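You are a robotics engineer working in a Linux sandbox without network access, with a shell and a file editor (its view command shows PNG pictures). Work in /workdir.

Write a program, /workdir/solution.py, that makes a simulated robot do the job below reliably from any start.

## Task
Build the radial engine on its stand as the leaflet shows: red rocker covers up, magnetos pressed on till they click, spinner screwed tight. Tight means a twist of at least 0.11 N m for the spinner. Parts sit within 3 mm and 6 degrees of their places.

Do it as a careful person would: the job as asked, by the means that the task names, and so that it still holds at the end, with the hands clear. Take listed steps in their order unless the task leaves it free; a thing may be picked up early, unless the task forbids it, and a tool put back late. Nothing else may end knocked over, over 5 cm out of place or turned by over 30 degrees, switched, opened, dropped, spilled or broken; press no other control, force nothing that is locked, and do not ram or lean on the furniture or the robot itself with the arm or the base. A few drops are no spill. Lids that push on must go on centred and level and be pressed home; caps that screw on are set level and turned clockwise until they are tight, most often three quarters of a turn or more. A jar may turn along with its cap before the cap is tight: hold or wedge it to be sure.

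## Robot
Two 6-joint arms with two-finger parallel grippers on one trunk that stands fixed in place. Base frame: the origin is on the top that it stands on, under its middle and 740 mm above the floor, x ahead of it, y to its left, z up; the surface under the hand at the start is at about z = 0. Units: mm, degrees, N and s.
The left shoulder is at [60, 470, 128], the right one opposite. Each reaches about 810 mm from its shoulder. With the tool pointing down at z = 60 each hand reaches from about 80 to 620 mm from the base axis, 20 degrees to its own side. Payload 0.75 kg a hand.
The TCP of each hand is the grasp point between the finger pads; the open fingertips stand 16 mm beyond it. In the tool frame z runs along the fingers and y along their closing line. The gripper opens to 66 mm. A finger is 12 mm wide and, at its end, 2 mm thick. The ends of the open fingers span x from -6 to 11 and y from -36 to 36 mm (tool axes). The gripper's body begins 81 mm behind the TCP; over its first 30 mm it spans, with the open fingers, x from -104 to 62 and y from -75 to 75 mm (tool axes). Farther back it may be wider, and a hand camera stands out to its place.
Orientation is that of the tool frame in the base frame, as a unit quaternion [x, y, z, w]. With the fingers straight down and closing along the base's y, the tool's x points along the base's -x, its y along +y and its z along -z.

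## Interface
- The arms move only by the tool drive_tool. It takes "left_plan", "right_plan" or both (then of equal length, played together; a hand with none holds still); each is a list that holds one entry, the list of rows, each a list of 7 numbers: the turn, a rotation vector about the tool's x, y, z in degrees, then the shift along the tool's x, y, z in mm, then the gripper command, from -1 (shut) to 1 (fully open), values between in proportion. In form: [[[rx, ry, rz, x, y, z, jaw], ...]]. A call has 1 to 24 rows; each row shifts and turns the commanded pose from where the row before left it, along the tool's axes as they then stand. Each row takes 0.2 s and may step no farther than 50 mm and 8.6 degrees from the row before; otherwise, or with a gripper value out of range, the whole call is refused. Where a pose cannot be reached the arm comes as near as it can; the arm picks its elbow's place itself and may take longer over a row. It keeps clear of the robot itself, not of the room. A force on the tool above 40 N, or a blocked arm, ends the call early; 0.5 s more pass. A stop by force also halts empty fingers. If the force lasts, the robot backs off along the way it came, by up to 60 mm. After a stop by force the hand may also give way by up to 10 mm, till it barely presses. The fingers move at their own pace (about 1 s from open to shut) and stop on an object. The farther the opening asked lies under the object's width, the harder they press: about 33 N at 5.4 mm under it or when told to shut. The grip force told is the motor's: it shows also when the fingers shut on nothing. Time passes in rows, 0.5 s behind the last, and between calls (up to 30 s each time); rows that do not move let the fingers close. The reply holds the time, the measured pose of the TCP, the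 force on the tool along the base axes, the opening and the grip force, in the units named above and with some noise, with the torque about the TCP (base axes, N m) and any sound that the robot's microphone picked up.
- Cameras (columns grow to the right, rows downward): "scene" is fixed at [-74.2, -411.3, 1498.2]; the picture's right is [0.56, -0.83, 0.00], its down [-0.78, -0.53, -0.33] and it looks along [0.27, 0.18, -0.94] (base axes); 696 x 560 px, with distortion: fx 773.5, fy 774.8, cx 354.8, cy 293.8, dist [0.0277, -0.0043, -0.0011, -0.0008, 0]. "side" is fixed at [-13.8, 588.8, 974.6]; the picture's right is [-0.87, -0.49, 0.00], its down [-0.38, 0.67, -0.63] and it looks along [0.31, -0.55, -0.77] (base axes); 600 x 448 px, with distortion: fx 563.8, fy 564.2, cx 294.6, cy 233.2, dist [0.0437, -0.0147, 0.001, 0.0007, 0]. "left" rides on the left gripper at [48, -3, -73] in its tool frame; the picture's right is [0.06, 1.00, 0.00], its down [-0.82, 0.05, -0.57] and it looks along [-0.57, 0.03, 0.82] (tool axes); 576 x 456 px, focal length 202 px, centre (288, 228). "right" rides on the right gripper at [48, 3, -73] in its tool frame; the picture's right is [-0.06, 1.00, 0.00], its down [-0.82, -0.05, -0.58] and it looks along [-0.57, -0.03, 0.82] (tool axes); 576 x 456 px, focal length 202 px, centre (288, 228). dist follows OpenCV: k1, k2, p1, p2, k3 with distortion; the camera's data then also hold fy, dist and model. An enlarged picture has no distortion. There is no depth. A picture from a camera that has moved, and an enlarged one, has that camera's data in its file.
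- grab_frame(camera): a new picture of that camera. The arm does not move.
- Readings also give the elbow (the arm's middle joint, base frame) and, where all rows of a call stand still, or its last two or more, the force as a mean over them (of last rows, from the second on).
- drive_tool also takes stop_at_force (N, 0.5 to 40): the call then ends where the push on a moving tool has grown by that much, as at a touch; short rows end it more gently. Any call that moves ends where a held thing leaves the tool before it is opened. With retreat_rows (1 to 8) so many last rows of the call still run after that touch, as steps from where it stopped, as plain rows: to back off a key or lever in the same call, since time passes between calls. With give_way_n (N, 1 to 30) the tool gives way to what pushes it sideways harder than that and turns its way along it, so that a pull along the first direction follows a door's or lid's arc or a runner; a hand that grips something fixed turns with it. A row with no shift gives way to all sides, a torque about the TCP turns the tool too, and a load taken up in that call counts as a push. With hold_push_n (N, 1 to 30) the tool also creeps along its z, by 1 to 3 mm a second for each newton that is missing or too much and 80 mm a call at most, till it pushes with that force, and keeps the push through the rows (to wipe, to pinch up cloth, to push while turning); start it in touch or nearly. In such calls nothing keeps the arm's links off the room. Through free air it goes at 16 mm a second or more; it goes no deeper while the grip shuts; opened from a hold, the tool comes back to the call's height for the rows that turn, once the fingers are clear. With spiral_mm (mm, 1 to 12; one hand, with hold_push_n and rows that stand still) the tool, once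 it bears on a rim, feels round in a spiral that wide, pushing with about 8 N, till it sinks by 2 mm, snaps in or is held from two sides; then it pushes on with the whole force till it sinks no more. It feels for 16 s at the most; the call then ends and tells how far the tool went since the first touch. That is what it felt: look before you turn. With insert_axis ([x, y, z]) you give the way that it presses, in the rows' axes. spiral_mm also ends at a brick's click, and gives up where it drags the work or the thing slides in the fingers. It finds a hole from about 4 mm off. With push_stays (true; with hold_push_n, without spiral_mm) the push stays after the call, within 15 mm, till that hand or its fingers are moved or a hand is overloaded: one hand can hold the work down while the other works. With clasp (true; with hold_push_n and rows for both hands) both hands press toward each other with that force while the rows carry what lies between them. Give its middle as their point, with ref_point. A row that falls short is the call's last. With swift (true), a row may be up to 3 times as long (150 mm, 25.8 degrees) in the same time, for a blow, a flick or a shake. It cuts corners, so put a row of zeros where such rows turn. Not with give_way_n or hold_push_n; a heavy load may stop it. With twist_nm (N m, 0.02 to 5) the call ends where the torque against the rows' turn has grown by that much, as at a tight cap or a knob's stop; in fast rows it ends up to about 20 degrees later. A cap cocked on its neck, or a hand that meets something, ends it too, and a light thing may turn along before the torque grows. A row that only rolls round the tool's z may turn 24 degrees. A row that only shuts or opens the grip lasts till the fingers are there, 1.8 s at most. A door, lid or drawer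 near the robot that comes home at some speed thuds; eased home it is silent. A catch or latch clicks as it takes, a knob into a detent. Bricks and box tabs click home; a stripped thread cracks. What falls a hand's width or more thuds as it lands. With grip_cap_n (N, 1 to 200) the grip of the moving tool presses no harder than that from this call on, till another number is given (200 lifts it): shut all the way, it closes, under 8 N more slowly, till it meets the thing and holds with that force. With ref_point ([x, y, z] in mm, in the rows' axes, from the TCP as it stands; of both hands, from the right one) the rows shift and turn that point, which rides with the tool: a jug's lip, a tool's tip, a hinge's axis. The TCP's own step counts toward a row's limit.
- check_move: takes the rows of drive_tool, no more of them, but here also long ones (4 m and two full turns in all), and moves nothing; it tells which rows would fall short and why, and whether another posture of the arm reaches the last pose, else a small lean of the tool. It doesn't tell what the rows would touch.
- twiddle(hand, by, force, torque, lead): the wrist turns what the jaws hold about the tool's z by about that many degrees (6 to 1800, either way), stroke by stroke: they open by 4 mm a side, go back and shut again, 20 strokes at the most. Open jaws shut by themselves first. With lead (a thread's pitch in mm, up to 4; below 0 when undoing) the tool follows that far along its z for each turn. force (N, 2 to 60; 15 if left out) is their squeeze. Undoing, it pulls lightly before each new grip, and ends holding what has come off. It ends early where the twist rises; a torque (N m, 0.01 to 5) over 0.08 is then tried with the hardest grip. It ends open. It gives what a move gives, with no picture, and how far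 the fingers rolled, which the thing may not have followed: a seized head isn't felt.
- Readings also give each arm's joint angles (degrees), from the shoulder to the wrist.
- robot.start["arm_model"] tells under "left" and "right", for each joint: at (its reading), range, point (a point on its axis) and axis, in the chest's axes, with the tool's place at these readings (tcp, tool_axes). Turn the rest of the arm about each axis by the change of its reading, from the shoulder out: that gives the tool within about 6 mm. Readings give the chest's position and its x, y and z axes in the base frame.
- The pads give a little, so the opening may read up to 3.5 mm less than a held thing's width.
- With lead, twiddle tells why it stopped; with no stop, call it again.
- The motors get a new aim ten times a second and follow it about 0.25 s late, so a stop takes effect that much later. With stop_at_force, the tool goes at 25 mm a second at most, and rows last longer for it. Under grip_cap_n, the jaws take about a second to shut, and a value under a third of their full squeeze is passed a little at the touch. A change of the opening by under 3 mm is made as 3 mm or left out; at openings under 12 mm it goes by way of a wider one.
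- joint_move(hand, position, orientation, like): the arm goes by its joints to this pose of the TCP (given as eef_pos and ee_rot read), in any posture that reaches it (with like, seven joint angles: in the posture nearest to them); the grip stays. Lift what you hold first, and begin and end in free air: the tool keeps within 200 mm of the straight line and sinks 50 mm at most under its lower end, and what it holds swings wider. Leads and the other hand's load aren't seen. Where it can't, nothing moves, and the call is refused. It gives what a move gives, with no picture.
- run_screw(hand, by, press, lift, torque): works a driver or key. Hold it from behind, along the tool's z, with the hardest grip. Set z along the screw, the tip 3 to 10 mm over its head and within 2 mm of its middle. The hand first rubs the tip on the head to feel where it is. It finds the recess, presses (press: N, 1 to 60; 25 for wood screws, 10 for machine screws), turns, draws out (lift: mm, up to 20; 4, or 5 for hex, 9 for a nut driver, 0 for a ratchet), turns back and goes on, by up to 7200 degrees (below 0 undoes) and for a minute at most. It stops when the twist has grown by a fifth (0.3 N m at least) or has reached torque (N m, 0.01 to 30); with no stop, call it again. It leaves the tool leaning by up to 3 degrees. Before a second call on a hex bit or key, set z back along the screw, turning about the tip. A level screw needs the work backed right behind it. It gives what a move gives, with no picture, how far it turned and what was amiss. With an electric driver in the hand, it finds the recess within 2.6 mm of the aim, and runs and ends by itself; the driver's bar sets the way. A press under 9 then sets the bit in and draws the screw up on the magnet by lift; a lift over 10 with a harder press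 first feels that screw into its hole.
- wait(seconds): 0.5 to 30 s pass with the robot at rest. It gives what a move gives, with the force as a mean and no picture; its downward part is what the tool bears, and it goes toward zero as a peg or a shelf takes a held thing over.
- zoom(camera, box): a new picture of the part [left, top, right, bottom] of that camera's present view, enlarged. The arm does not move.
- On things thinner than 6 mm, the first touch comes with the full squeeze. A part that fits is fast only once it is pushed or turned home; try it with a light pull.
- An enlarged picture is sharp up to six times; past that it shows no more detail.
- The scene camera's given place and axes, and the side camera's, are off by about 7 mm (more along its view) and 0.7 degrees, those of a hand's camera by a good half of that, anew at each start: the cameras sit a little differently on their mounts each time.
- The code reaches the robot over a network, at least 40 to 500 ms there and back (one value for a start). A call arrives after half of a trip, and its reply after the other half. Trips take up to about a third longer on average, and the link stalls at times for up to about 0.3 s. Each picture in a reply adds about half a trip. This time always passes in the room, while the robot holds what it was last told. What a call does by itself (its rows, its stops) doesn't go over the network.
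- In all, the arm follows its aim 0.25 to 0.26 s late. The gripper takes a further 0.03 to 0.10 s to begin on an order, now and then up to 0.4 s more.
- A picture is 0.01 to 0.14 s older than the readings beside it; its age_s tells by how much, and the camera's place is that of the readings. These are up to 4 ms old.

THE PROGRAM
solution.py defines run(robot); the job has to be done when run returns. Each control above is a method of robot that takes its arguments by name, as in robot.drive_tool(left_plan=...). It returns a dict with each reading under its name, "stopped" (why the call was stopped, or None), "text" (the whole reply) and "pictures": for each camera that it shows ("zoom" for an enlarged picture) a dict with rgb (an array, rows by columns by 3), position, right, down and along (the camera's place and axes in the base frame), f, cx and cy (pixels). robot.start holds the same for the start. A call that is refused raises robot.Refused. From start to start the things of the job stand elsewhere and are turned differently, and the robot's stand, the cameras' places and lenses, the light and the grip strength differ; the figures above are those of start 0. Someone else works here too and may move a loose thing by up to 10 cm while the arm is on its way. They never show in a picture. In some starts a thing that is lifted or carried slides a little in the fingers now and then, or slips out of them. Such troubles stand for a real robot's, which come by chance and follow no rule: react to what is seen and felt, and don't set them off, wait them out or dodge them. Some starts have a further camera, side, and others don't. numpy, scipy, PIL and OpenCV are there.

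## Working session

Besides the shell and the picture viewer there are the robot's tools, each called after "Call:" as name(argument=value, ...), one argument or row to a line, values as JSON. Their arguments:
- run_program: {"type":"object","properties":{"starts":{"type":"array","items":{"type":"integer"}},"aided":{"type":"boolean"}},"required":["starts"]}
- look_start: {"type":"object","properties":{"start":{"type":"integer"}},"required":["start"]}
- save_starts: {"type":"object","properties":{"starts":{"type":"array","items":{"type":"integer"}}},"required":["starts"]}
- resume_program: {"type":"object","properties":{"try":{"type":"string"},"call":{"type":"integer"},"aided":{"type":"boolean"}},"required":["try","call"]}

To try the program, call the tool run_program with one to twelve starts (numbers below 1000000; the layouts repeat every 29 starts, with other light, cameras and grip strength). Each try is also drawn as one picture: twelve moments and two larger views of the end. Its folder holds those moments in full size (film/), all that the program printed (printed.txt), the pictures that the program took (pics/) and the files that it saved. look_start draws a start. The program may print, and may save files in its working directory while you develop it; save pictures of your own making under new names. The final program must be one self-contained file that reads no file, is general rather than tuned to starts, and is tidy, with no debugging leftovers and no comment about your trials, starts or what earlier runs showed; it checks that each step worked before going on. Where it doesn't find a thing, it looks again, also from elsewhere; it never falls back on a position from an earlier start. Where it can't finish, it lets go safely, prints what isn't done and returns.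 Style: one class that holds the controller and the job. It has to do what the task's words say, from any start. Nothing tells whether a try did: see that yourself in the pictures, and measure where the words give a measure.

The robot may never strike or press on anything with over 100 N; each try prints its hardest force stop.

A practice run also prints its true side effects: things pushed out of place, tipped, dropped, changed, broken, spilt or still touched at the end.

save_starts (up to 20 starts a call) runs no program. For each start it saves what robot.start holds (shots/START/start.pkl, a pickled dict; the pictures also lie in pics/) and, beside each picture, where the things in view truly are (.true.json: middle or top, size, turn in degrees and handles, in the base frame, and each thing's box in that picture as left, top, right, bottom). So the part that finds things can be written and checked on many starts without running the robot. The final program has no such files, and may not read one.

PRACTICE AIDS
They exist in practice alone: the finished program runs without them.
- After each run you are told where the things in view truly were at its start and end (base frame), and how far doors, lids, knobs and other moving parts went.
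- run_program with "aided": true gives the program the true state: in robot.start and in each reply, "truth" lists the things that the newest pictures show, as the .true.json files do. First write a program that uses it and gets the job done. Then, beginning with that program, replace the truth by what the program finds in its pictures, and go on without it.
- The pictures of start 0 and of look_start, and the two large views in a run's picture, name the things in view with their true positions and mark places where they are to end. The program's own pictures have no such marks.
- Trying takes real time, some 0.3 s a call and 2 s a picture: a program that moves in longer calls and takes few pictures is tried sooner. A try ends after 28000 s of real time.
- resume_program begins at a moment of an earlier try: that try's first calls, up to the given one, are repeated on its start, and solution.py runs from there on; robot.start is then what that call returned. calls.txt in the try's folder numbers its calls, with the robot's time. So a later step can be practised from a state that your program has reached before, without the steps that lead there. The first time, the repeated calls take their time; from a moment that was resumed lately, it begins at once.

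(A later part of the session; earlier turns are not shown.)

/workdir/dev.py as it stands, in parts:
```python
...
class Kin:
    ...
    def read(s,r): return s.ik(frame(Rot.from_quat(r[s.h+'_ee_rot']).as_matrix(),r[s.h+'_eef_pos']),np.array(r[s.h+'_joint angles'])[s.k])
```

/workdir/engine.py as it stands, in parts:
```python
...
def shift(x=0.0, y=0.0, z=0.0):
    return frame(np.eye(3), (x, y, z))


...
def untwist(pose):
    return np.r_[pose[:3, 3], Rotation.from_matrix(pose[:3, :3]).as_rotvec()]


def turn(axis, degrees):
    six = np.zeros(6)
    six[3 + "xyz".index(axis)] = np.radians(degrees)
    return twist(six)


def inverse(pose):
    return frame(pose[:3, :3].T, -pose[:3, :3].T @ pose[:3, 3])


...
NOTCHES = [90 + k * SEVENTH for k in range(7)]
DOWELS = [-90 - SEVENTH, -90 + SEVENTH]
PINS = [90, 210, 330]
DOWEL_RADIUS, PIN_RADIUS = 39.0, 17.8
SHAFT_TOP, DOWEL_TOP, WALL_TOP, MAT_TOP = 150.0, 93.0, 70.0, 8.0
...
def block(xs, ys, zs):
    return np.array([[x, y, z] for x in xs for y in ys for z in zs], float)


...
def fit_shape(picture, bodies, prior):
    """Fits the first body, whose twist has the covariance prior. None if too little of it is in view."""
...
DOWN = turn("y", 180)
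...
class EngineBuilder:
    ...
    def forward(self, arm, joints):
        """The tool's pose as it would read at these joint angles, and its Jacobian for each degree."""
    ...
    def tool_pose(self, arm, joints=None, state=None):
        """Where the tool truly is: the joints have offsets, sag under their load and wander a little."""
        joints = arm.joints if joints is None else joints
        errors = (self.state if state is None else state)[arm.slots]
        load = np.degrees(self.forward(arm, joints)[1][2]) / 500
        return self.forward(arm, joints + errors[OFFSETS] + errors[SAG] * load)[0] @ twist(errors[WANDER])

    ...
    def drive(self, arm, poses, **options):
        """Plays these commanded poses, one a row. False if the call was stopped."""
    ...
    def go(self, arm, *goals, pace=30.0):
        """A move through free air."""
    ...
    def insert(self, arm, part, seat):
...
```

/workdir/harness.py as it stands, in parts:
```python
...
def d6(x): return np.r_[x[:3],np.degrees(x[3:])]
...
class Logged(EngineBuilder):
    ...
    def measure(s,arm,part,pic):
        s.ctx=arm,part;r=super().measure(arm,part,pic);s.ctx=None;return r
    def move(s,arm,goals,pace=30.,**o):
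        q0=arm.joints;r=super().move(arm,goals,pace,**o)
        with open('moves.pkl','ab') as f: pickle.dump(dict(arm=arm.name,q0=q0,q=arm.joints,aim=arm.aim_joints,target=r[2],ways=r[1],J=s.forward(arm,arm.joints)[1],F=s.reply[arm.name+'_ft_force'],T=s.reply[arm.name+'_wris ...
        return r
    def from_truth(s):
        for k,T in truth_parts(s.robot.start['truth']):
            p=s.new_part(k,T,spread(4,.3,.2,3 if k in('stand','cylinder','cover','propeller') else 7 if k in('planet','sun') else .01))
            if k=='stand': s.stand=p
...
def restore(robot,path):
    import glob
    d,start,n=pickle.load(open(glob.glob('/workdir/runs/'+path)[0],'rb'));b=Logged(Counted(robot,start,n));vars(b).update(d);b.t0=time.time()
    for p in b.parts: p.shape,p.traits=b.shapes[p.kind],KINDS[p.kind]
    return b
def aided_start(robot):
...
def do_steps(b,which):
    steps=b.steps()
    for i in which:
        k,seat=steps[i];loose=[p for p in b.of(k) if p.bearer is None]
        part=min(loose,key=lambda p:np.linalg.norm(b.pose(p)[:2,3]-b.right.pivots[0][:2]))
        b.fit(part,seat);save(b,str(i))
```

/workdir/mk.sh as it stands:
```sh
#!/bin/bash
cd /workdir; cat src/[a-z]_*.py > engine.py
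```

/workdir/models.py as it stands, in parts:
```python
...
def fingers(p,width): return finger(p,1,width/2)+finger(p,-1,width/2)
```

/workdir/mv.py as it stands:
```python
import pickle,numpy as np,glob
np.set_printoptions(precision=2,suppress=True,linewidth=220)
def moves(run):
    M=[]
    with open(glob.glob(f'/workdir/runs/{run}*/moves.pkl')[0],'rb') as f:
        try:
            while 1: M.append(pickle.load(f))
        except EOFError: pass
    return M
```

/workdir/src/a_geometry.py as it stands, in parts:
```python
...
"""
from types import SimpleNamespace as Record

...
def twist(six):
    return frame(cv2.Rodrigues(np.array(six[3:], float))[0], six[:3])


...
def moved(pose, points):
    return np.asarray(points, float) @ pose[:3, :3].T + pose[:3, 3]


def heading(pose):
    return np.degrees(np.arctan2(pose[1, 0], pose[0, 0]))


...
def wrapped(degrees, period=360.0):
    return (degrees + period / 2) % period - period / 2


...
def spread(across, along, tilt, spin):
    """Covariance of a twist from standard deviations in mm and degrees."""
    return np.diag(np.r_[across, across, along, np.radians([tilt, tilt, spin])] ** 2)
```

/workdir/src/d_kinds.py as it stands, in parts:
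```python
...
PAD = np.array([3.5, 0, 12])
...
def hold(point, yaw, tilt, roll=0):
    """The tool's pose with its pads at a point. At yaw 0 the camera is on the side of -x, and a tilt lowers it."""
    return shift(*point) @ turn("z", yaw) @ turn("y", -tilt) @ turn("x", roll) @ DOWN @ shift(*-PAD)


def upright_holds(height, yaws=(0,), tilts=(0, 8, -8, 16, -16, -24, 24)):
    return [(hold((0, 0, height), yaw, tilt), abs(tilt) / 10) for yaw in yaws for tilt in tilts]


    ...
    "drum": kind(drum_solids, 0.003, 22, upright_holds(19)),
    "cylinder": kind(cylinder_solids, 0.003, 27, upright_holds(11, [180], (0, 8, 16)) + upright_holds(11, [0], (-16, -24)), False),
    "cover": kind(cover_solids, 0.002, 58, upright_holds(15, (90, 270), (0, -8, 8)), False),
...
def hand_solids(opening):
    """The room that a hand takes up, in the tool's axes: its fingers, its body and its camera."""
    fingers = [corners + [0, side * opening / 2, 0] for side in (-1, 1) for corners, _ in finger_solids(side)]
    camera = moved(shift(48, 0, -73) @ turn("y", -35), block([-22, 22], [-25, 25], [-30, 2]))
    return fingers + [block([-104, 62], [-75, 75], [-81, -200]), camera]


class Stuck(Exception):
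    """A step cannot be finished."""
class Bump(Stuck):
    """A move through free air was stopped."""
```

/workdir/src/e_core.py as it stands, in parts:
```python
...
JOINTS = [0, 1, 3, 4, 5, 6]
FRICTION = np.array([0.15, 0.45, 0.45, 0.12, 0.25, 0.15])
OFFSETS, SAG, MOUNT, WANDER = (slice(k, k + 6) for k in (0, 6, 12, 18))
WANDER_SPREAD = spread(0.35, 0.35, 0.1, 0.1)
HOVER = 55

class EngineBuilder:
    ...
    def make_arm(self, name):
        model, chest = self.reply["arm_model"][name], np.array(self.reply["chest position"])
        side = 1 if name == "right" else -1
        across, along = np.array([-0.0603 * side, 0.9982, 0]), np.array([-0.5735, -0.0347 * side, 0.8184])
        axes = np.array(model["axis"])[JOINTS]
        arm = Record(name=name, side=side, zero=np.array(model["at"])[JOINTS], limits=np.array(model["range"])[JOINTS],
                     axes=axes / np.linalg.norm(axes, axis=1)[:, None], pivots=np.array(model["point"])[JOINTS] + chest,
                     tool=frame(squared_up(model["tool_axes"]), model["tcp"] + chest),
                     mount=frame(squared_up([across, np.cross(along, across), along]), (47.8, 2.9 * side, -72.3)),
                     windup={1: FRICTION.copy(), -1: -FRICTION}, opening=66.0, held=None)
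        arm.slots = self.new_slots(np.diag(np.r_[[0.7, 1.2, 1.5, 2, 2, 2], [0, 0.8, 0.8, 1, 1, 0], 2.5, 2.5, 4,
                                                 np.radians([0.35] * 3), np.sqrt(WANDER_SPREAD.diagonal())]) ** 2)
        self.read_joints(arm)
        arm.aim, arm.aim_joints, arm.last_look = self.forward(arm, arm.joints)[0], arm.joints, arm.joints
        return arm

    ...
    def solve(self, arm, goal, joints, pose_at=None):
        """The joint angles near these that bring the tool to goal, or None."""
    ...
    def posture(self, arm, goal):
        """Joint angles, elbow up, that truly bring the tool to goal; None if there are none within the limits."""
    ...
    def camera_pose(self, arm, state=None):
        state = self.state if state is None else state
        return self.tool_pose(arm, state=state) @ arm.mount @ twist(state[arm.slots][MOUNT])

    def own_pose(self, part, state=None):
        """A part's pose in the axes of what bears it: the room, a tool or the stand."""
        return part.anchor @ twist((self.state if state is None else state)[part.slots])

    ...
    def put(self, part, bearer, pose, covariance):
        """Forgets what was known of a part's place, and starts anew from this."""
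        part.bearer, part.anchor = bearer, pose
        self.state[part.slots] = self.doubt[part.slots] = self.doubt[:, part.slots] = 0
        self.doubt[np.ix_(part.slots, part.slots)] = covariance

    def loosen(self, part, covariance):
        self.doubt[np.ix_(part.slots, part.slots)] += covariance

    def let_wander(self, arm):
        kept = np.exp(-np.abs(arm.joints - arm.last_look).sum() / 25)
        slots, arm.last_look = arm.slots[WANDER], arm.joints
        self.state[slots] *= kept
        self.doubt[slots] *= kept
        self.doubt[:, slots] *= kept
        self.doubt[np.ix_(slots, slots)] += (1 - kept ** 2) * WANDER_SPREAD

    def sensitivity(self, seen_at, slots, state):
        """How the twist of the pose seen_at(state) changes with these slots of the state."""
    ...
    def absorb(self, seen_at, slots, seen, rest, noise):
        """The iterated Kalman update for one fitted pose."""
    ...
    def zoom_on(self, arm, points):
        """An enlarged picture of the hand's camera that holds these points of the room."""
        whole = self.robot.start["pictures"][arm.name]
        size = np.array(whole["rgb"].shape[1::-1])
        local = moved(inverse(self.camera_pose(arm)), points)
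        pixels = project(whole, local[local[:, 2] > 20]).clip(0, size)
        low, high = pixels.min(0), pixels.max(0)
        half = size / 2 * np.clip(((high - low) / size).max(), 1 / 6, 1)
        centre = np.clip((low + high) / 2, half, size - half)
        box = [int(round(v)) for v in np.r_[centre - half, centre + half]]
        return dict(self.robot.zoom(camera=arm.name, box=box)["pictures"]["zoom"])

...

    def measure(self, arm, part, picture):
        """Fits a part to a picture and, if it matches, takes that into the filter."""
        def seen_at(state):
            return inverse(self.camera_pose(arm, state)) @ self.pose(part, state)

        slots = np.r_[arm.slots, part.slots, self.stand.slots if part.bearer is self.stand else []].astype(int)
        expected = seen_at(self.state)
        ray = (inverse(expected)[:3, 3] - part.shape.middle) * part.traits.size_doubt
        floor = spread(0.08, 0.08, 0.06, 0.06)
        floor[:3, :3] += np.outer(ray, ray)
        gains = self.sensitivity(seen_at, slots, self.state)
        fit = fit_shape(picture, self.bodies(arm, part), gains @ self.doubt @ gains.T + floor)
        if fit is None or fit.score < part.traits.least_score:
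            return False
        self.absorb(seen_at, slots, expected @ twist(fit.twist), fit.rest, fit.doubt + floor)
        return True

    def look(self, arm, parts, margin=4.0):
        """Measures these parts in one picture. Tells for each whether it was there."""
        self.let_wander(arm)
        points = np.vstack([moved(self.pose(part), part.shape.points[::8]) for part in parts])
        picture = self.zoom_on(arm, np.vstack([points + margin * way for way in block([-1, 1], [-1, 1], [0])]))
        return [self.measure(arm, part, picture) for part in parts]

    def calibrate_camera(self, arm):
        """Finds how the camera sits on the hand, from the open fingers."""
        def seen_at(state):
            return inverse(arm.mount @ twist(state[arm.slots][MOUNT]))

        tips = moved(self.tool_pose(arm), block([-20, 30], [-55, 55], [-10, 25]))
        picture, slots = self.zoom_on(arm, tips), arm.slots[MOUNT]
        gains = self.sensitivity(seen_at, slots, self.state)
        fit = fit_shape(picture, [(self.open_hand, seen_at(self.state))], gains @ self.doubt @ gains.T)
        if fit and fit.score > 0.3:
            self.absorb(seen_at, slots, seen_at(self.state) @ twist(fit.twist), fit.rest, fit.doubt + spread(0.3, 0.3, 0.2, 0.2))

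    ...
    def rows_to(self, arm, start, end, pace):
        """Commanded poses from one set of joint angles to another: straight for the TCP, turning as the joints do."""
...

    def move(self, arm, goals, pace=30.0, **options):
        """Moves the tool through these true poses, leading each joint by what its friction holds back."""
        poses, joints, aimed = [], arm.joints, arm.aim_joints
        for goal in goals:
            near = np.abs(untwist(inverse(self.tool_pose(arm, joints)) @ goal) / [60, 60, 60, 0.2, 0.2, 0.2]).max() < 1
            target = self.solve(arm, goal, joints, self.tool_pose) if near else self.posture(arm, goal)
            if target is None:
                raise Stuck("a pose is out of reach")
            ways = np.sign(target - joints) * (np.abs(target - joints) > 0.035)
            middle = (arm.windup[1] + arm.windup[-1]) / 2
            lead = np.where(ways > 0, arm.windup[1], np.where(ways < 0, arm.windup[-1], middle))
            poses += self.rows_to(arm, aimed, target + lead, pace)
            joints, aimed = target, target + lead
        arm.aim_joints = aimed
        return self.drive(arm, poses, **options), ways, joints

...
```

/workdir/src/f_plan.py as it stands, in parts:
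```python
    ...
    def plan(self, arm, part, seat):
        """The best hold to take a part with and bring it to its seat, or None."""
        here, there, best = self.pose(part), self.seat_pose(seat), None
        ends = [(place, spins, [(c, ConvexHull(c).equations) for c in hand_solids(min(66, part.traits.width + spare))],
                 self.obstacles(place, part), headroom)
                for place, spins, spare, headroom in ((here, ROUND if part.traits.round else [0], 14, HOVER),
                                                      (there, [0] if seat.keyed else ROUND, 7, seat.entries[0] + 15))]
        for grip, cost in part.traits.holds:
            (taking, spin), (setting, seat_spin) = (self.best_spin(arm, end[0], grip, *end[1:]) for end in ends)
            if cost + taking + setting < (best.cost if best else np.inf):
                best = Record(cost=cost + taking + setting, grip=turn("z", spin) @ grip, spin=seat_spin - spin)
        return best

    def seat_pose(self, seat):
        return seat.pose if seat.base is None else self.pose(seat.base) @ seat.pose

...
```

```bash
cd /workdir; python3 - <<'EOF'
from mv import *
M=moves('013')
P=[(a,b) for a,b in zip(M,M[1:]) if np.abs(b['q']-a['q']).max()<5 and b['t']-a['t']<2.6]
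print(len(P))
Y=np.array([np.r_[b['F'],b['T']]-np.r_[a['F'],a['T']] for a,b in P]);D=np.array([b['aim']-b['q']-a['aim']+a['q'] for a,b in P]);Js=[np.degrees(b['J'])*np.array([.001]*3+[1]*3)[:,None] for a,b in P]
print(Y.std(0))
def fit(name,mapf,rows=slice(0,3)):
    A=np.vstack([(-mapf(J)*d)[rows] for J,d in zip(Js,D)]);y=Y[:,rows].ravel();k=np.linalg.lstsq(A,y,rcond=None)[0];print(name,k,np.std(y-A@k))
fit('exact',lambda J:np.linalg.inv(J.T))
fit('force only',lambda J:np.linalg.pinv(J[:3].T))
for lam in (.01,.03,.1):
    fit(f'damp {lam}',lambda J:J@np.linalg.inv(J.T@J+lam**2*np.eye(6)))
for L in (.01,.02,.05,.1,.2):
  for lam in (.02,.05,.1):
    S=np.diag([1,1,1,L,L,L]);fit(f'len {L} {lam}',lambda J:S@(S@J)@np.linalg.inv((S@J).T@(S@J)+lam**2*np.eye(6)))
# direct: joint torques from full wrench
for j in range(6):
    t=np.array([J[:,j]@y for J,y in zip(Js,Y)]);k=np.linalg.lstsq(-D,t,rcond=None)[0];print(j,k,np.std(t+D@k),t.std())
t=np.array([J[3:,4]@y[3:] for J,y in zip(Js,Y)]);k=np.linalg.lstsq(-D,t,rcond=None)[0];print('Tonly',k,np.std(t+D@k),t.std())
EOF
```

```text
105
[7.21 9.27 8.17 0.29 0.26 0.07]
exact [ 1.55  1.84  1.52 -7.55 -1.68  0.1 ] 6.528048567860306
force only [   1.49    3.23    8.02    1.9     6.37 1009.08] 5.082518139726244
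damp 0.01 [ 1.55  1.87  1.54 -7.48 -1.65  0.1 ] 6.5125411144684415
damp 0.03 [ 1.48  2.05  1.68 -6.95 -1.43  0.06] 6.394671994920903
damp 0.1 [ 1.25  3.3   3.06 -4.7   0.14 -0.11] 5.719872253304325
len 0.01 0.02 [1.45 3.21 7.1  2.31 6.5  1.44] 4.978049288303768
len 0.01 0.05 [1.44 3.33 8.02 2.32 6.55 6.15] 5.081207517606113
len 0.01 0.1 [ 1.45  3.62  8.56  2.29  6.97 23.34] 5.162093288142445
len 0.02 0.02 [1.43 3.12 5.08 2.62 6.23 0.65] 4.921683580506372
len 0.02 0.05 [1.46 3.31 7.55 2.28 6.61 1.91] 5.028247557238816
len 0.02 0.1 [1.46 3.62 8.44 2.24 7.   5.52] 5.147265806256452
len 0.05 0.02 [ 0.91  2.67  1.95  1.01  2.8  -0.33] 5.678395742737369
len 0.05 0.05 [1.44 3.22 5.2  2.58 6.3  0.62] 4.952588382825633
len 0.05 0.1 [1.5  3.61 7.62 2.2  7.07 1.26] 5.0751958333237654
len 0.1 0.02 [ 1.08  2.23  1.55 -6.49 -0.25 -0.24] 6.264657390530466
len 0.1 0.05 [ 1.15  2.99  2.69  2.68  3.93 -0.04] 5.380824965020268
len 0.1 0.1 [1.49 3.59 5.61 2.46 6.52 0.54] 5.052651438676647
len 0.2 0.02 [ 1.41  2.02  1.57 -7.24 -1.26  0.  ] 6.422151800695642
len 0.2 0.05 [ 0.91  2.64  1.95 -4.61  0.69 -0.38] 5.951207319996083
len 0.2 0.1 [ 1.21  3.51  3.46  2.43  3.77 -0.07] 5.358058704301556
0 [ 0.62 -0.15  0.21 -0.28  0.47 -0.43] 0.48507944596235464 0.5422116215468445
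1 [-0.79  1.72  3.67 -1.69  1.28 -0.01] 1.3603207080845456 3.0088679598919503
2 [-0.53 -0.62  6.62 -2.93  4.14 -0.39] 2.2694971141538685 3.3084698998594164
3 [ 0.29 -0.06 -0.1   0.36 -0.06  0.08] 0.16682396068613667 0.2035063969354838
4 [-0.43 -1.42  3.37 -1.76  3.23 -0.53] 1.3195668324961318 2.0863947058409362
5 [-0.05  0.01 -0.    0.05 -0.03  0.09] 0.05596591278223581 0.06416197764167723
Tonly [ 0.31 -0.05 -0.2   0.5   0.12  0.22] 0.3093894972993088 0.3634230260404062
```

```bash
cd /workdir; cat > solution.py <<'EOF'
import sys; sys.path.insert(0,'/workdir')
from harness import *
def run(robot):
    b=restore(robot,'012*/cp_2.pkl');R=b.right
    b.go(R,shift(z=120)@b.tool_pose(R),shift(330,-330,250)@turn('z',30)@DOWN,shift(330,-330,230)@turn('z',30)@DOWN)
    def seq(name,step,n,rows=1,rest=0):
        E=[]
        for i in range(n):
            p0=b.forward(R,R.joints)[0];q0=R.joints
            poses=[shift(*np.array(step)*(k+1)/rows)@R.aim for k in range(rows)];b.drive(R,poses+[poses[-1]]*rest)
            p1=b.forward(R,R.joints)[0];E.append(np.r_[p1[:3,3]-p0[:3,3]-step,d6(untwist(inverse(p0)@p1))[3:],p1[:3,3]-R.aim[:3,3]])
        print(name);print(np.array(E))
    seq('down1',(0,0,-1),14);seq('down3',(0,0,-3),8);seq('down3x3',(0,0,-3),8,3);seq('down.3',(0,0,-.3),10);seq('zero',(0,0,0),5);seq('down10',(0,0,-10),6,2);seq('down2rest',(0,0,-2),8,1,3)
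EOF
```

```text
(no output)
```

Call:
resume_program(
  try="012_start24",
  call=109,
)

```text
start 24: the program ran to its end; ended at 215 s after 61 calls; force stops 0; side effects: none; picture: runs/014_start24/film.png
truly, at the start (base frame, mm): engine stand middle [341.0, -196.0, 75.0], turned -104.0 degrees; exhaust ring middle [282.0, -373.0, 15.0], turned -90.0 degrees; cam drum middle [282.0, -373.0, 20.0], turned -90.0 degrees; engine cylinder middle [190.0, -12.0, 24.0], turned -76.0 degrees; engine cylinder middle [168.0, 80.0, 24.0], turned -76.0 degrees; engine cylinder middle [255.0, 4.0, 24.0], turned -76.0 degrees; engine cylinder middle [232.0, 95.0, 24.0], turned -76.0 degrees; engine cylinder middle [319.0, 20.0, 24.0], turned -76.0 degrees; engine cylinder middle [296.0, 111.0, 24.0], turned -76.0 degrees; engine cylinder middle [383.0, 36.0, 24.0], turned -76.0 degrees; front crankcase middle [432.0, -351.0, 23.0], turned -90.0 degrees; planet gear middle [329.0, -501.0, 14.0], turned -90.0 degrees; planet gear middle [377.0, -501.0, 14.0], turned -90.0 degrees; planet gear middle [425.0, -501.0, 14.0], turned -90.0 degrees; sun gear middle [473.0, -500.0, 19.0], turned -90.0 degrees; nose case middle [371.0, 131.0, 24.0], turned -76.0 degrees
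truly, at the end (base frame, mm): engine stand middle [341.0, -196.0, 75.0], turned -104.0 degrees; exhaust ring middle [342.0, -196.0, 41.0], turned 92.0 degrees; cam drum middle [342.0, -196.0, 58.0], turned 17.0 degrees; engine cylinder middle [399.0, -210.0, 64.0], turned -14.0 degrees; engine cylinder middle [168.0, 80.0, 24.0], turned -76.0 degrees; engine cylinder middle [255.0, 4.0, 24.0], turned -76.0 degrees; engine cylinder middle [232.0, 95.0, 24.0], turned -76.0 degrees; engine cylinder middle [319.0, 20.0, 24.0], turned -76.0 degrees; engine cylinder middle [296.0, 111.0, 24.0], turned -76.0 degrees; engine cylinder middle [383.0, 36.0, 24.0], turned -76.0 degrees; front crankcase middle [432.0, -351.0, 23.0], turned -90.0 degrees; planet gear middle [329.0, -501.0, 14.0], turned -90.0 degrees; planet gear middle [377.0, -501.0, 14.0], turned -90.0 degrees; planet gear middle [425.0, -501.0, 14.0], turned -90.0 degrees; sun gear middle [473.0, -500.0, 19.0], turned -90.0 degrees; nose case middle [371.0, 131.0, 24.0], turned -76.0 degrees
2.32]
 [-0.2  -0.    0.    0.03 -0.11 -0.   -0.25  0.52  2.32]
 [-0.2  -0.1  -0.   -0.    0.   -0.   -0.45  0.42  2.32]
 [-0.5  -0.3  -0.4   0.   -0.    0.   -0.95  0.12  1.92]
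 [ 0.7   0.5   1.9   0.03 -0.11 -0.   -0.25  0.62  3.82]
 [-0.4  -0.5  -0.6  -0.   -0.    0.   -0.65  0.12  3.22]
 [ 0.4   0.4   1.   -0.05 -0.25 -0.   -0.25  0.52  4.22]]
down3x3
[[-0.5  -0.3  -0.    0.08  0.14  0.   -0.75  0.22  4.22]
 [ 0.4   0.2   1.4  -0.05 -0.25 -0.   -0.35  0.42  5.62]
 [-1.   -0.5  -1.4   0.05  0.25  0.   -1.35 -0.08  4.22]
 [ 0.4   0.1   0.4  -0.05 -0.25  0.11 -0.95  0.02  4.62]
 [ 0.    0.1   0.3  -0.   -0.   -0.   -0.95  0.12  4.92]
 [-0.   -0.2  -0.6  -0.03  0.11  0.   -0.95 -0.08  4.32]
 [ 0.1   0.3   0.3   0.03 -0.11 -0.   -0.85  0.22  4.62]
 [-0.5  -0.3   1.4  -0.   -0.   -0.   -1.35 -0.08  6.02]]
down.3
[[ 0.3   0.   -1.    0.    0.    0.   -1.05 -0.08  5.02]
 [-0.    0.    0.1  -0.03  0.11  0.   -1.05 -0.08  5.12]
 [-0.1   0.2  -0.3   0.03 -0.11 -0.   -1.15  0.12  4.82]
 [-0.1  -0.    0.1  -0.   -0.   -0.   -1.25  0.12  4.92]
 [ 0.   -0.1   0.1  -0.   -0.    0.   -1.25  0.02  5.02]
 [-0.1   0.    0.2  -0.03  0.11  0.   -1.35  0.02  5.22]
 [ 0.5   0.2  -0.4   0.03 -0.11 -0.   -0.85  0.22  4.82]
 [-0.1   0.    0.1   0.   -0.    0.   -0.95  0.22  4.92]
 [ 0.   -0.1  -0.5   0.   -0.    0.   -0.95  0.12  4.42]
 [ 0.2   0.2  -0.3  -0.03  0.11  0.   -0.75  0.32  4.12]]
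zero
[[-0.1  -0.   -0.2  -0.    0.    0.   -0.85  0.32  3.92]
 [-0.   -0.1  -0.1   0.    0.   -0.   -0.85  0.22  3.82]
 [-0.1   0.   -0.2   0.08  0.14  0.   -0.95  0.22  3.62]
 [-0.2  -0.2  -0.2   0.    0.    0.   -1.15  0.02  3.42]
 [-0.   -0.   -0.1   0.    0.   -0.   -1.15  0.02  3.32]]
down10
[[ 0.5   0.3   1.8  -0.05 -0.25 -0.   -0.65  0.32  5.12]
 [-0.2  -0.    0.1   0.   -0.    0.   -0.85  0.32  5.22]
 [ 0.3   0.5  -0.2   0.11  0.03 -0.11 -0.55  0.82  5.02]
 [ 0.5   0.4  -0.    0.    0.    0.   -0.05  1.22  5.02]
 [ 0.2   0.2   0.2   0.   -0.    0.    0.15  1.42  5.22]
 [-0.1  -0.1   1.   -0.    0.    0.    0.05  1.32  6.22]]
down2rest
[[-0.1  -0.1  -1.1   0.   -0.    0.   -0.05  1.22  5.12]
 [ 0.1   0.3   0.7  -0.03  0.11  0.    0.05  1.52  5.82]
 [-0.2  -0.3  -0.2  -0.   -0.    0.   -0.15  1.22  5.62]
 [-0.1  -0.1   0.1   0.03 -0.11 -0.   -0.25  1.12  5.72]
 [ 0.5   0.5  -1.    0.   -0.   -0.    0.25  1.62  4.72]
 [-0.1  -0.    0.5   0.    0.    0.    0.15  1.62  5.22]
 [-0.2  -0.1   0.1   0.    0.    0.   -0.05  1.52  5.32]
 [-0.4  -0.1   0.4   0.   -0.    0.   -0.45  1.42  5.72]]
```

```bash
cd /workdir; cat runs/014*/printed.txt
```

```text
down1
[[ 0.4   0.3   0.1   0.06 -0.22 -0.    0.35  0.62  1.52]
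 [ 0.2   0.1   0.5   0.03 -0.11 -0.    0.55  0.72  2.02]
 [-0.1  -0.    0.8   0.   -0.    0.    0.45  0.72  2.82]
 [ 0.1  -0.2  -0.8  -0.    0.   -0.    0.55  0.52  2.02]
 [ 0.1  -0.1   0.1  -0.   -0.   -0.    0.65  0.42  2.12]
 [-0.5   0.2  -0.6   0.    0.    0.    0.15  0.62  1.52]
 [ 0.2   0.1   0.9   0.03 -0.11 -0.    0.35  0.72  2.42]
 [-0.1   0.   -0.2  -0.03  0.11  0.    0.25  0.72  2.22]
 [ 0.1  -0.1  -0.1  -0.08 -0.14 -0.    0.35  0.62  2.12]
 [-0.4   0.1  -0.5   0.08  0.14  0.   -0.05  0.72  1.62]
 [ 0.1   0.1  -0.   -0.    0.    0.    0.05  0.82  1.62]
 [-0.1   0.   -0.1   0.   -0.    0.   -0.05  0.82  1.52]
 [-0.1   0.    0.9   0.   -0.    0.   -0.15  0.82  2.42]
 [-0.1  -0.1  -0.3  -0.08 -0.14 -0.   -0.25  0.72  2.12]]
down3
[[ 0.2   0.1  -0.2   0.    0.   -0.   -0.05  0.82  1.92]
 [-0.   -0.3   0.4   0.   -0.    0.   -0.05  0.52  2.32]
 [-0.2  -0.    0.    0.03 -0.11 -0.   -0.25  0.52  2.32]
 [-0.2  -0.1  -0.   -0.    0.   -0.   -0.45  0.42  2.32]
 [-0.5  -0.3  -0.4   0.   -0.    0.   -0.95  0.12  1.92]
 [ 0.7   0.5   1.9   0.03 -0.11 -0.   -0.25  0.62  3.82]
 [-0.4  -0.5  -0.6  -0.   -0.    0.   -0.65  0.12  3.22]
 [ 0.4   0.4   1.   -0.05 -0.25 -0.   -0.25  0.52  4.22]]
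down3x3
[[-0.5  -0.3  -0.    0.08  0.14  0.   -0.75  0.22  4.22]
 [ 0.4   0.2   1.4  -0.05 -0.25 -0.   -0.35  0.42  5.62]
 [-1.   -0.5  -1.4   0.05  0.25  0.   -1.35 -0.08  4.22]
 [ 0.4   0.1   0.4  -0.05 -0.25  0.11 -0.95  0.02  4.62]
 [ 0.    0.1   0.3  -0.   -0.   -0.   -0.95  0.12  4.92]
 [-0.   -0.2  -0.6  -0.03  0.11  0.   -0.95 -0.08  4.32]
 [ 0.1   0.3   0.3   0.03 -0.11 -0.   -0.85  0.22  4.62]
 [-0.5  -0.3   1.4  -0.   -0.   -0.   -1.35 -0.08  6.02]]
down.3
[[ 0.3   0.   -1.    0.    0.    0.   -1.05 -0.08  5.02]
 [-0.    0.    0.1  -0.03  0.11  0.   -1.05 -0.08  5.12]
 [-0.1   0.2  -0.3   0.03 -0.11 -0.   -1.15  0.12  4.82]
 [-0.1  -0.    0.1  -0.   -0.   -0.   -1.25  0.12  4.92]
 [ 0.   -0.1   0.1  -0.   -0.    0.   -1.25  0.02  5.02]
 [-0.1   0.    0.2  -0.03  0.11  0.   -1.35  0.02  5.22]
 [ 0.5   0.2  -0.4   0.03 -0.11 -0.   -0.85  0.22  4.82]
 [-0.1   0.    0.1   0.   -0.    0.   -0.95  0.22  4.92]
 [ 0.   -0.1  -0.5   0.   -0.    0.   -0.95  0.12  4.42]
 [ 0.2   0.2  -0.3  -0.03  0.11  0.   -0.75  0.32  4.12]]
zero
[[-0.1  -0.   -0.2  -0.    0.    0.   -0.85  0.32  3.92]
 [-0.   -0.1  -0.1   0.    0.   -0.   -0.85  0.22  3.82]
 [-0.1   0.   -0.2   0.08  0.14  0.   -0.95  0.22  3.62]
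 [-0.2  -0.2  -0.2   0.    0.    0.   -1.15  0.02  3.42]
 [-0.   -0.   -0.1   0.    0.   -0.   -1.15  0.02  3.32]]
down10
[[ 0.5   0.3   1.8  -0.05 -0.25 -0.   -0.65  0.32  5.12]
 [-0.2  -0.    0.1   0.   -0.    0.   -0.85  0.32  5.22]
 [ 0.3   0.5  -0.2   0.11  0.03 -0.11 -0.55  0.82  5.02]
 [ 0.5   0.4  -0.    0.    0.    0.   -0.05  1.22  5.02]
 [ 0.2   0.2   0.2   0.   -0.    0.    0.15  1.42  5.22]
 [-0.1  -0.1   1.   -0.    0.    0.    0.05  1.32  6.22]]
down2rest
[[-0.1  -0.1  -1.1   0.   -0.    0.   -0.05  1.22  5.12]
 [ 0.1   0.3   0.7  -0.03  0.11  0.    0.05  1.52  5.82]
 [-0.2  -0.3  -0.2  -0.   -0.    0.   -0.15  1.22  5.62]
 [-0.1  -0.1   0.1   0.03 -0.11 -0.   -0.25  1.12  5.72]
 [ 0.5   0.5  -1.    0.   -0.   -0.    0.25  1.62  4.72]
 [-0.1  -0.    0.5   0.    0.    0.    0.15  1.62  5.22]
 [-0.2  -0.1   0.1   0.    0.    0.   -0.05  1.52  5.32]
 [-0.4  -0.1   0.4   0.   -0.    0.   -0.45  1.42  5.72]]
```

```bash
cd /workdir; python3 - <<'EOF'
p='src/e_core.py';s=open(p).read()
s=s.replace("FRICTION = np.array([0.15, 0.45, 0.45, 0.12, 0.25, 0.15])","FRICTION = np.array([0.13, 0.7, 0.4, 0.2, 0.22, 0.15])\nSCATTER = np.array([0.05, 0.1, 0.1, 0.1, 0.1, 0.12])")
s=s.replace("windup={1: FRICTION.copy(), -1: -FRICTION}, opening=66.0, held=None)","lag=np.c_[np.zeros(6), FRICTION], lag_doubt=np.array([np.diag([0.3, 0.25 * f]) ** 2 for f in FRICTION]),\n                     opening=66.0, held=None)")
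old=s[s.index("    def move(self, arm, goals"):]
new='''    def move_joints(self, arm, targets, pace, free):
        """Moves through these joint angles, leading each joint by what its load and its friction hold back."""
        poses, joints = [], arm.joints
        for target in targets:
            ways = np.sign(target - joints) * (np.abs(target - joints) > 0.02)
            aimed = target + arm.lag[:, 0] + ways * arm.lag[:, 1]
            poses += self.rows_to(arm, arm.aim_joints, aimed, pace)
            joints, arm.aim_joints = target, aimed
        start = arm.joints
        if not self.drive(arm, poses):
            raise Bump(self.reply["stopped"])
        travel = np.abs(arm.joints - start)[:5].sum()
        arm.lag_doubt += np.outer(SCATTER, [0.5, 0.12])[:, None] ** 2 * np.eye(2) * (0.5 + travel / 2)
        for k in np.nonzero(ways)[0] if free else []:
            row = np.array([1, ways[k]])
            gain = arm.lag_doubt[k] @ row / (row @ arm.lag_doubt[k] @ row + SCATTER[k] ** 2)
            arm.lag[k] += gain * np.clip(joints[k] - arm.joints[k], -0.8, 0.8)
            arm.lag_doubt[k] -= np.outer(gain, row @ arm.lag_doubt[k])
        arm.lag[:, 1] = arm.lag[:, 1].clip(0.3 * FRICTION, 2.5 * FRICTION)

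    def go(self, arm, *goals, pace=30.0, free=True):
        """Moves the tool through these true poses. Through free air, that also shows how its joints lag."""
        targets = [arm.joints]
        for goal in goals:
            near = np.abs(untwist(inverse(self.tool_pose(arm, targets[-1])) @ goal) / [60, 60, 60, 0.2, 0.2, 0.2]).max() < 1
            targets.append(self.solve(arm, goal, targets[-1], self.tool_pose) if near else self.posture(arm, goal))
            if targets[-1] is None:
                raise Stuck("a pose is out of reach")
        self.move_joints(arm, targets[1:], pace, free)

    def miss(self, arm, goal, point):
        """The shift that a point riding with the tool lacks of where goal would have it, and the turn that is lacking."""
        pose = self.tool_pose(arm)
        return np.r_[moved(goal, point) - moved(pose, point), Rotation.from_matrix(goal[:3, :3] @ pose[:3, :3].T).as_rotvec()]

    def nudge(self, arm, goal, point, free=True):
        """A short step toward goal, in which a joint rests if moving it would add more scatter than it is worth."""
        pose, jacobian = self.forward(arm, arm.joints)
        jacobian[:3] += np.cross(jacobian[3:].T, pose[:3, :3] @ point).T
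        gains, miss, best = jacobian / NUDGE_SLACK[:, None], self.miss(arm, goal, point) / NUDGE_SLACK, (np.inf, 0)
        for moving in itertools.product((1, 0), repeat=6):
            step = np.linalg.lstsq(gains * moving, miss, rcond=1e-9)[0] * moving
            rows = np.c_[np.ones(6), np.sign(step)]
            scatter = (np.einsum("ka,kab,kb->k", rows, arm.lag_doubt, rows) + SCATTER ** 2 / 2) * moving
            cost = ((gains @ step - miss) ** 2).sum() + 0.5 * scatter @ (gains ** 2).sum(0)
            if cost < best[0] and any(moving):
                best = cost, step
        self.move_joints(arm, [arm.joints + best[1]], 8, free)

    def settle(self, arm, goal, within, point=PAD):
        """Nudges the tool till the point is within so many mm of its place."""
        for _ in range(8):
            miss = self.miss(arm, goal, point)
            if np.linalg.norm(miss[:3]) < within and np.degrees(np.linalg.norm(miss[3:])) < within:
                break
            self.nudge(arm, goal, point)

    def set_jaws(self, arm, opening):
        """Lets the arm rest where it is, then works the fingers."""
        self.move_joints(arm, [arm.joints], 20, False)
        arm.opening = float(np.clip(opening, 0, 66))
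        self.drive(arm, [arm.aim])
'''
s=s.replace(old,new).replace("HOVER = 55","NUDGE_SLACK = np.r_[0.3, 0.3, 0.8, np.radians([0.4, 0.4, 0.5])]\nHOVER = 55")
old=s[s.index("    def measure(self"):s.index("    def calibrate_camera")]
new='''    def measure(self, arm, part, picture):
        """Fits a part to a picture, as expected and as if it had been displaced. A match goes into the filter."""
        def seen_at(state):
            return inverse(self.camera_pose(arm, state)) @ self.pose(part, state)

        slots = np.r_[arm.slots, part.slots, self.stand.slots if part.bearer is self.stand else []].astype(int)
        expected, bodies = seen_at(self.state), self.bodies(arm, part)
        ray = (inverse(expected)[:3, 3] - part.shape.middle) * part.traits.size_doubt
        floor = spread(0.08, 0.08, 0.06, 0.06)
        floor[:3, :3] += np.outer(ray, ray)
        gains = self.sensitivity(seen_at, slots, self.state)
        prior = gains @ self.doubt @ gains.T + floor
        displaced = self.play(part, *((6, 0.3, 0.3, 6) if part.bearer is None else (2, 4, 5, 5)))
        fit, other = fit_shape(picture, bodies, prior), fit_shape(picture, bodies, prior + displaced)
        if fit is None or other is None or max(fit.score, other.score) < part.traits.least_score:
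            return False
        if other.score > fit.score + 0.025:
            fit = other
            self.loosen(part, displaced)
        self.absorb(seen_at, slots, expected @ twist(fit.twist), fit.rest, fit.doubt + floor)
        return True

    def look(self, arm, parts, margin=4.0):
        """Measures these parts in one picture. Tells for each whether it was there."""
        self.let_wander(arm)
        points = np.vstack([moved(self.pose(part), part.shape.points[::8]) for part in parts])
        picture = self.zoom_on(arm, np.vstack([points + margin * way for way in block([-1, 1], [-1, 1], [0])]))
        return [self.measure(arm, part, picture) for part in parts]

'''
s=s.replace(old,new)
s=s.replace('''    def loosen(self''','''    def play(self, part, across, along, tilt, spin):
        """A spread for this part. The spin of a smooth round one is of no account."""
        return spread(across, along, tilt, 0.01 if part.traits.round and not part.traits.pitch else spin)

    def loosen(self''')
s=s.replace("low, high = pixels.min(0), pixels.max(0)","low, high = np.percentile(pixels, (0.5, 99.5), axis=0)")
open(p,'w').write(s)
p='src/a_geometry.py';s=open(p).read()
s=s.replace("from types import","import itertools\nfrom types import");open(p,'w').write(s)
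p='src/d_kinds.py';s=open(p).read()
s=s.replace('''upright_holds(11, [180], (0, 8, 16)) + upright_holds(11, [0], (-16, -24)), False)''','''[(hold((-4, 0, 11), yaw, tilt), cost) for yaw, tilt, cost in (
        (0, -18, 0), (0, -24, 0.3), (180, 8, 1), (180, 14, 1.5))], False)''')
s=s.replace("block([-104, 62], [-75, 75], [-81, -200])","block([-104, 62], [-75, 75], [-81, -200]), block([-30, 30], [-30, 30], [-75, -81])")
open(p,'w').write(s)
s=open('harness.py').read()
old=s[s.index("    def move(s,arm"):s.index("    def from_truth")]
new='''    def move_joints(s,arm,targets,pace,free):
        q0=arm.joints;lag=arm.lag.copy();super().move_joints(arm,targets,pace,free)
        with open('moves.pkl','ab') as f: pickle.dump(dict(arm=arm.name,q0=q0,q=arm.joints,aim=arm.aim_joints,target=targets[-1],J=s.forward(arm,arm.joints)[1],F=s.reply[arm.name+'_ft_force'],T=s.reply[arm.name+'_wrist_torque'],pace=pace,free=free,t=s.reply['t'],lag=lag,caller=sys._getframe(1).f_code.co_name,held=arm.held and arm.held.kind),f)
    def tell(s,arm,part,seat,word):
        print(word,d6(untwist(inverse(s.seat_pose(seat))@s.pose(part))),s.reply[arm.name+'_ft_force'],s.reply[arm.name+'_grip_width'],s.reply['t'])
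'''
s=s.replace(old,new)
open('harness.py','w').write(s)
EOF
cat > src/g_job.py <<'EOF'


    # ------------------------------------------------------------ taking and setting

    def pick(self, arm, part, grip):
        arm.opening = min(66, part.traits.width + 14)
        self.travel(arm, shift(z=HOVER) @ self.pose(part) @ grip)
        if not self.look(arm, [part], 12)[0]:
            raise Stuck("not seen")
        self.go(arm, shift(z=22) @ self.pose(part) @ grip, pace=15)
        self.look(arm, [part])
        self.go(arm, shift(z=3) @ self.pose(part) @ grip, pace=10)
        self.settle(arm, self.pose(part) @ grip, 1.0)
        print("at part", self.miss(arm, self.pose(part) @ grip, PAD)[:3])
        self.set_jaws(arm, 0)
        print("width", self.reply[arm.name + "_grip_width"], self.reply[arm.name + "_finger_force"])
        self.put(part, arm, inverse(self.tool_pose(arm)) @ self.pose(part), self.play(part, 1, 0.7, 1.5, 2))
        arm.held = part
        self.go(arm, shift(z=25) @ self.tool_pose(arm), pace=10)
        self.look(arm, [part])
        print("in hand", np.round(untwist(inverse(self.own_pose(part)) @ inverse(grip)) * [1, 1, 1, 57.3, 57.3, 57.3], 2))

    def over_seat(self, part, seat, offset):
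        """The tool's pose that has the held part this far from its seat, in the seat's axes."""
        return self.seat_pose(seat) @ shift(*offset) @ inverse(self.own_pose(part))

    def offset(self, part, seat):
        return moved(inverse(self.seat_pose(seat)) @ self.pose(part), seat.point) - seat.point

    def guide(self, arm, part, seat, offset, free=False):
        self.nudge(arm, self.over_seat(part, seat, offset), moved(self.own_pose(part), seat.point), free)
        self.tell(arm, part, seat, "  to %s" % np.round(offset, 1))

    def survey(self, arm, part, seat):
        self.loosen(part, self.play(part, 0.3, 0.3, 0.5, 0.5))
        self.loosen(self.stand, spread(0.3, 0.01, 0.01, 0.2))
        self.look(arm, [part])
        self.look(arm, [self.stand] if seat.base is self.stand else [seat.base, self.stand])

    def line_up(self, arm, part, seat, gate, aside):
        """Comes down to just over a gate, in line with it."""
        for _ in range(14):
            offset = self.offset(part, seat)
            if offset[2] < gate.top + 3 and np.hypot(*(offset[:2] - aside)) < 0.5:
                break
            self.guide(arm, part, seat, np.r_[aside, max(offset[2] - 2.5, gate.top + 2)], free=True)

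    def sink(self, arm, part, seat, height, stride, aside=None):
        """Lowers the part to a height, giving way sideways unless a place is given. False where it is blocked."""
        aim = self.offset(part, seat)[2]
        while True:
            offset = self.offset(part, seat)
            if offset[2] < height:
                return True
            if aim < offset[2] - 4:
                return False
            aim = max(height - 2, offset[2] - stride) if aim > offset[2] - 1.5 else aim - 1.5
            aim = min(aim, offset[2] - 1.5)
            self.guide(arm, part, seat, np.r_[offset[:2].clip(-0.6, 0.6) if aside is None else aside, aim])

    def insert(self, arm, part, seat):
        first = seat.gates[0]
        self.travel(arm, self.over_seat(part, seat, (*first.aside, first.top + 16)))
        for attempt in range(6):
            self.go(arm, self.over_seat(part, seat, (*first.aside, first.top + 8)), pace=5)
            self.survey(arm, part, seat)
            self.line_up(arm, part, seat, first, first.aside)
            if all((gate is first or self.sink(arm, part, seat, gate.top + 4, 7))
                   and self.sink(arm, part, seat, gate.passed, 2.5, gate.aside) for gate in seat.gates):
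                break
            print("BLOCKED")
            self.go(arm, shift(z=first.top + 12 - self.offset(part, seat)[2]) @ self.tool_pose(arm), pace=5, free=False)
        else:
            raise Stuck("does not go on")
        if not (self.sink(arm, part, seat, 4, 7) and self.sink(arm, part, seat, 0.5, 2.5)):
            print("NOT HOME")

    def release(self, arm, part, seat):
        self.set_jaws(arm, part.traits.width + 7)
        arm.held = None
        self.put(part, self.stand, inverse(self.pose(self.stand)) @ self.seat_pose(seat), self.play(part, 0.5, 1, 1, 2))
        self.go(arm, shift(z=20) @ self.tool_pose(arm), pace=8, free=False)
        self.loosen(self.stand, spread(0.5, 0.01, 0.01, 0.3))
        self.look(arm, [self.stand])
        self.look(arm, [part])
        self.tell(arm, part, seat, "left")

    def fit(self, part, seat):
        arm = self.right
        plan = self.plan(arm, part, seat)
        if plan is None:
            raise Stuck("no hold")
        tool = self.pose(part) @ plan.grip
        print(part.kind, "cost %.1f" % plan.cost, "tool z", tool[:3, 2].round(2), "yaw %.0f" % wrapped(heading(tool) + 180), "spin", plan.spin)
        seat = Record(**{**vars(seat), "pose": seat.pose @ turn("z", plan.spin)})
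        self.pick(arm, part, plan.grip)
        self.insert(arm, part, seat)
        self.release(arm, part, seat)

    def steps(self):
        def gate(top, depth=3.0, aside=(0, 0)):
            return Record(top=top, passed=top - depth, aside=aside)

        def seat(base, pose, *gates, keyed=False, point=(0, 0, 0)):
            return Record(base=base, pose=pose, gates=gates, keyed=keyed, point=np.array(point))

        stand, cover = self.stand, [p for p in self.parts if p.kind == "cover"][0]
        return ([("ring", seat(stand, shift(z=34.2), gate(7))), ("drum", seat(stand, shift(z=46), gate(104)))]
                + [("cylinder", seat(stand, turn("z", a) @ shift(58, 0, 48), gate(20, 1.3, (1.4, 0)), gate(15.8, 3.5, (-0.6, 0)),
                                     keyed=True, point=(-22, 0, 6))) for a in NOTCHES]
                + [("cover", seat(stand, shift(z=WALL_TOP), gate(80), gate(15, aside=None), keyed=True))]
                + [("magneto", seat(stand, turn("z", a) @ shift(DOWEL_RADIUS, 0, 82), gate(11))) for a in DOWELS]
                + [("planet", seat(cover, turn("z", a) @ shift(PIN_RADIUS, 0, 19.2), gate(12))) for a in PINS]
                + [("sun", seat(stand, shift(z=89), gate(61), gate(12, aside=None))), ("nose", seat(stand, shift(z=89), gate(61))),
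                   ("propeller", seat(stand, shift(z=121), gate(29))), ("spinner", seat(stand, shift(z=137), gate(13)))])
EOF
sed -i 's/seat.entries\[0\] + 15/seat.gates[0].top + 16/' src/f_plan.py; ./mk.sh
cat > solution.py <<'EOF'
import sys; sys.path.insert(0,'/workdir')
from harness import *
def run(robot):
    b=aided_start(robot)
    do_steps(b,range(10))
EOF
```

```text
(no output)
```

Call:
run_program(
  starts=[24],
  aided=true,
)

```text
start 24: the program ran to its end; ended at 538 s after 424 calls; force stops 0; side effects: none; picture: runs/015_start24/film.png
truly, at the start (base frame, mm): engine stand middle [341.0, -196.0, 75.0], turned -104.0 degrees; exhaust ring middle [282.0, -373.0, 15.0], turned -90.0 degrees; cam drum middle [282.0, -373.0, 20.0], turned -90.0 degrees; engine cylinder middle [190.0, -12.0, 24.0], turned -76.0 degrees; engine cylinder middle [168.0, 80.0, 24.0], turned -76.0 degrees; engine cylinder middle [255.0, 4.0, 24.0], turned -76.0 degrees; engine cylinder middle [232.0, 95.0, 24.0], turned -76.0 degrees; engine cylinder middle [319.0, 20.0, 24.0], turned -76.0 degrees; engine cylinder middle [296.0, 111.0, 24.0], turned -76.0 degrees; engine cylinder middle [383.0, 36.0, 24.0], turned -76.0 degrees; front crankcase middle [432.0, -351.0, 23.0], turned -90.0 degrees; planet gear middle [329.0, -501.0, 14.0], turned -90.0 degrees; planet gear middle [377.0, -501.0, 14.0], turned -90.0 degrees; planet gear middle [425.0, -501.0, 14.0], turned -90.0 degrees; sun gear middle [473.0, -500.0, 19.0], turned -90.0 degrees; nose case middle [371.0, 131.0, 24.0], turned -76.0 degrees
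truly, at the end (base frame, mm): engine stand middle [342.0, -196.0, 75.0], turned -104.0 degrees; exhaust ring middle [342.0, -196.0, 41.0], turned 90.0 degrees; cam drum middle [342.0, -196.0, 58.0], turned -21.0 degrees; engine cylinder middle [399.0, -210.0, 64.0], turned -14.0 degrees; engine cylinder middle [296.0, -158.0, 64.0], turned 140.0 degrees; engine cylinder middle [388.0, -160.0, 64.0], turned 38.0 degrees; engine cylinder middle [284.0, -208.0, 64.0], turned -168.0 degrees; engine cylinder middle [343.0, -137.0, 64.0], turned 89.0 degrees; engine cylinder middle [367.0, -250.0, 64.0], turned -65.0 degrees; engine cylinder middle [315.0, -249.0, 64.0], turned -117.0 degrees; front crankcase middle [340.0, -195.0, 87.0], turned -104.0 degrees; planet gear middle [329.0, -501.0, 14.0], turned -90.0 degrees; planet gear middle [377.0, -501.0, 14.0], turned -90.0 degrees; planet gear middle [425.0, -501.0, 14.0], turned -90.0 degrees; sun gear middle [473.0, -500.0, 19.0], turned -90.0 degrees; nose case middle [371.0, 131.0, 24.0], turned -76.0 degrees
.25 65.84 -0.13 -1.06  0.1 ] [-4.6, -2.6, 2.0] 57.0 513.3
  to [-0.3  0.3 62.7] [-0.13  0.38 64.93 -0.11 -1.29  0.22] [-4.4, -3.8, 2.1] 57.0 514.2
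  to [-0.1  0.4 61.2] [-0.24  0.29 61.36  0.47 -0.4  -0.12] [8.9, 9.1, 1.0] 57.0 515.2
  to [-0.2  0.3 54.4] [-0.05  0.06 55.77  0.09 -1.03 -0.12] [-6.8, -5.0, 0.6] 57.0 516.3
  to [-0.   0.1 48.8] [-0.07  0.09 49.11  0.17 -0.79 -0.12] [4.9, 5.1, 3.3] 57.0 517.2
  to [-0.1  0.1 42.1] [ 0.31  0.15 42.84 -0.08 -1.51 -0.11] [-5.8, -5.5, -0.4] 57.0 518.3
  to [ 0.3  0.2 35.8] [ 0.1   0.09 35.76  0.37 -0.53 -0.11] [8.1, 9.1, 0.6] 57.0 519.3
  to [ 0.1  0.1 28.8] [ 0.44  0.09 29.67  0.01 -1.38 -0.1 ] [-3.3, -2.8, 2.0] 57.0 520.4
  to [ 0.4  0.1 22.7] [ 0.25  0.15 25.02  0.19 -1.01 -0.1 ] [1.8, 1.4, 4.3] 57.0 521.3
  to [ 0.3  0.2 21.2] [ 0.53  0.02 21.4   0.12 -1.36 -0.09] [-5.2, -5.7, -0.4] 57.0 522.2
  to [ 0.5  0.  17. ] [ 0.89  0.21 17.84 -0.16 -1.86 -0.2 ] [-5.7, -5.3, -1.6] 57.0 523.2
  to [ 0.6  0.2 15.3] [ 0.72 -0.02 18.44 -0.16 -1.86  0.25] [-2.2, -1.3, -1.8] 57.0 524.1
  to [ 0.6 -0.  13.8] [-0.04  0.27 14.25  0.81 -0.46  0.25] [8.6, 9.0, -0.5] 57.0 525.0
  to [-0.   0.3 11.8] [ 0.24  0.13 13.65  0.83 -0.57  0.38] [-3.8, -3.8, 3.4] 57.0 526.1
  to [ 0.2  0.1 10.3] [ 0.36  0.12 11.31  0.63 -0.83  0.03] [-2.7, -2.2, 1.8] 57.0 527.1
  to [0.4 0.1 4.3] [ 0.45  0.04  6.15  0.35 -1.33  0.26] [-2.9, -2.9, 3.7] 57.0 528.0
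  to [0.5 0.  2.8] [ 0.65  0.26  4.14  0.39 -1.67  0.27] [-2.5, -3.0, 1.8] 57.0 529.0
  to [0.6 0.3 2. ] [ 0.65  0.26  4.04  0.38 -1.67  0.15] [0.6, 0.3, -0.4] 57.0 529.9
  to [0.6 0.3 0.5] [ 0.93 -0.06  2.11  0.3  -1.91  0.16] [-4.1, -3.3, 1.2] 57.0 530.8
  to [ 0.6 -0.1 -0.4] [ 0.81  0.01  1.92  0.3  -1.91  0.16] [3.7, 3.5, -1.4] 57.0 531.7
  to [ 0.6  0.  -1.9] [ 0.8   0.25  1.73  0.42 -2.01  0.16] [-1.7, -1.3, 4.8] 57.0 532.7
  to [ 0.6  0.3 -3.4] [ 0.61 -0.02  0.83  0.44 -2.12  0.16] [-6.4, -6.0, 7.4] 57.0 533.6
NOT HOME
  [156] t=537.2 stand  score 0.17 n531 tw [ 0.41 -0.1  -0.27 -0.   -0.05  0.75] sd [0.7 0.7 0.4 0.1 0.1 0.3] 0.2s
  [157] t=537.2 stand  score 0.17 n532 tw [ 0.42 -0.1  -0.3   0.01 -0.05  0.76] sd [6.  6.  0.5 0.3 0.3 6. ] 0.2s
  [158] t=537.2 cover fitted score 0.32 n1298 tw [ 0.9   0.55  0.67  2.48 -2.55  0.29] sd [0.8 0.8 1.1 1.  1.  2. ] 0.2s
  [159] t=537.2 cover fitted score 0.32 n1307 tw [ 0.93  0.63  0.76  2.65 -2.62  0.28] sd [2.2 2.2 4.1 5.1 5.1 5.4] 0.2s
left [ 0.33  0.19  0.56  2.45 -2.51  0.28] [0.9, 0.6, -6.4] 65.1 537.2
== checkpoint 9 call 424 t 537.2 real 527
```

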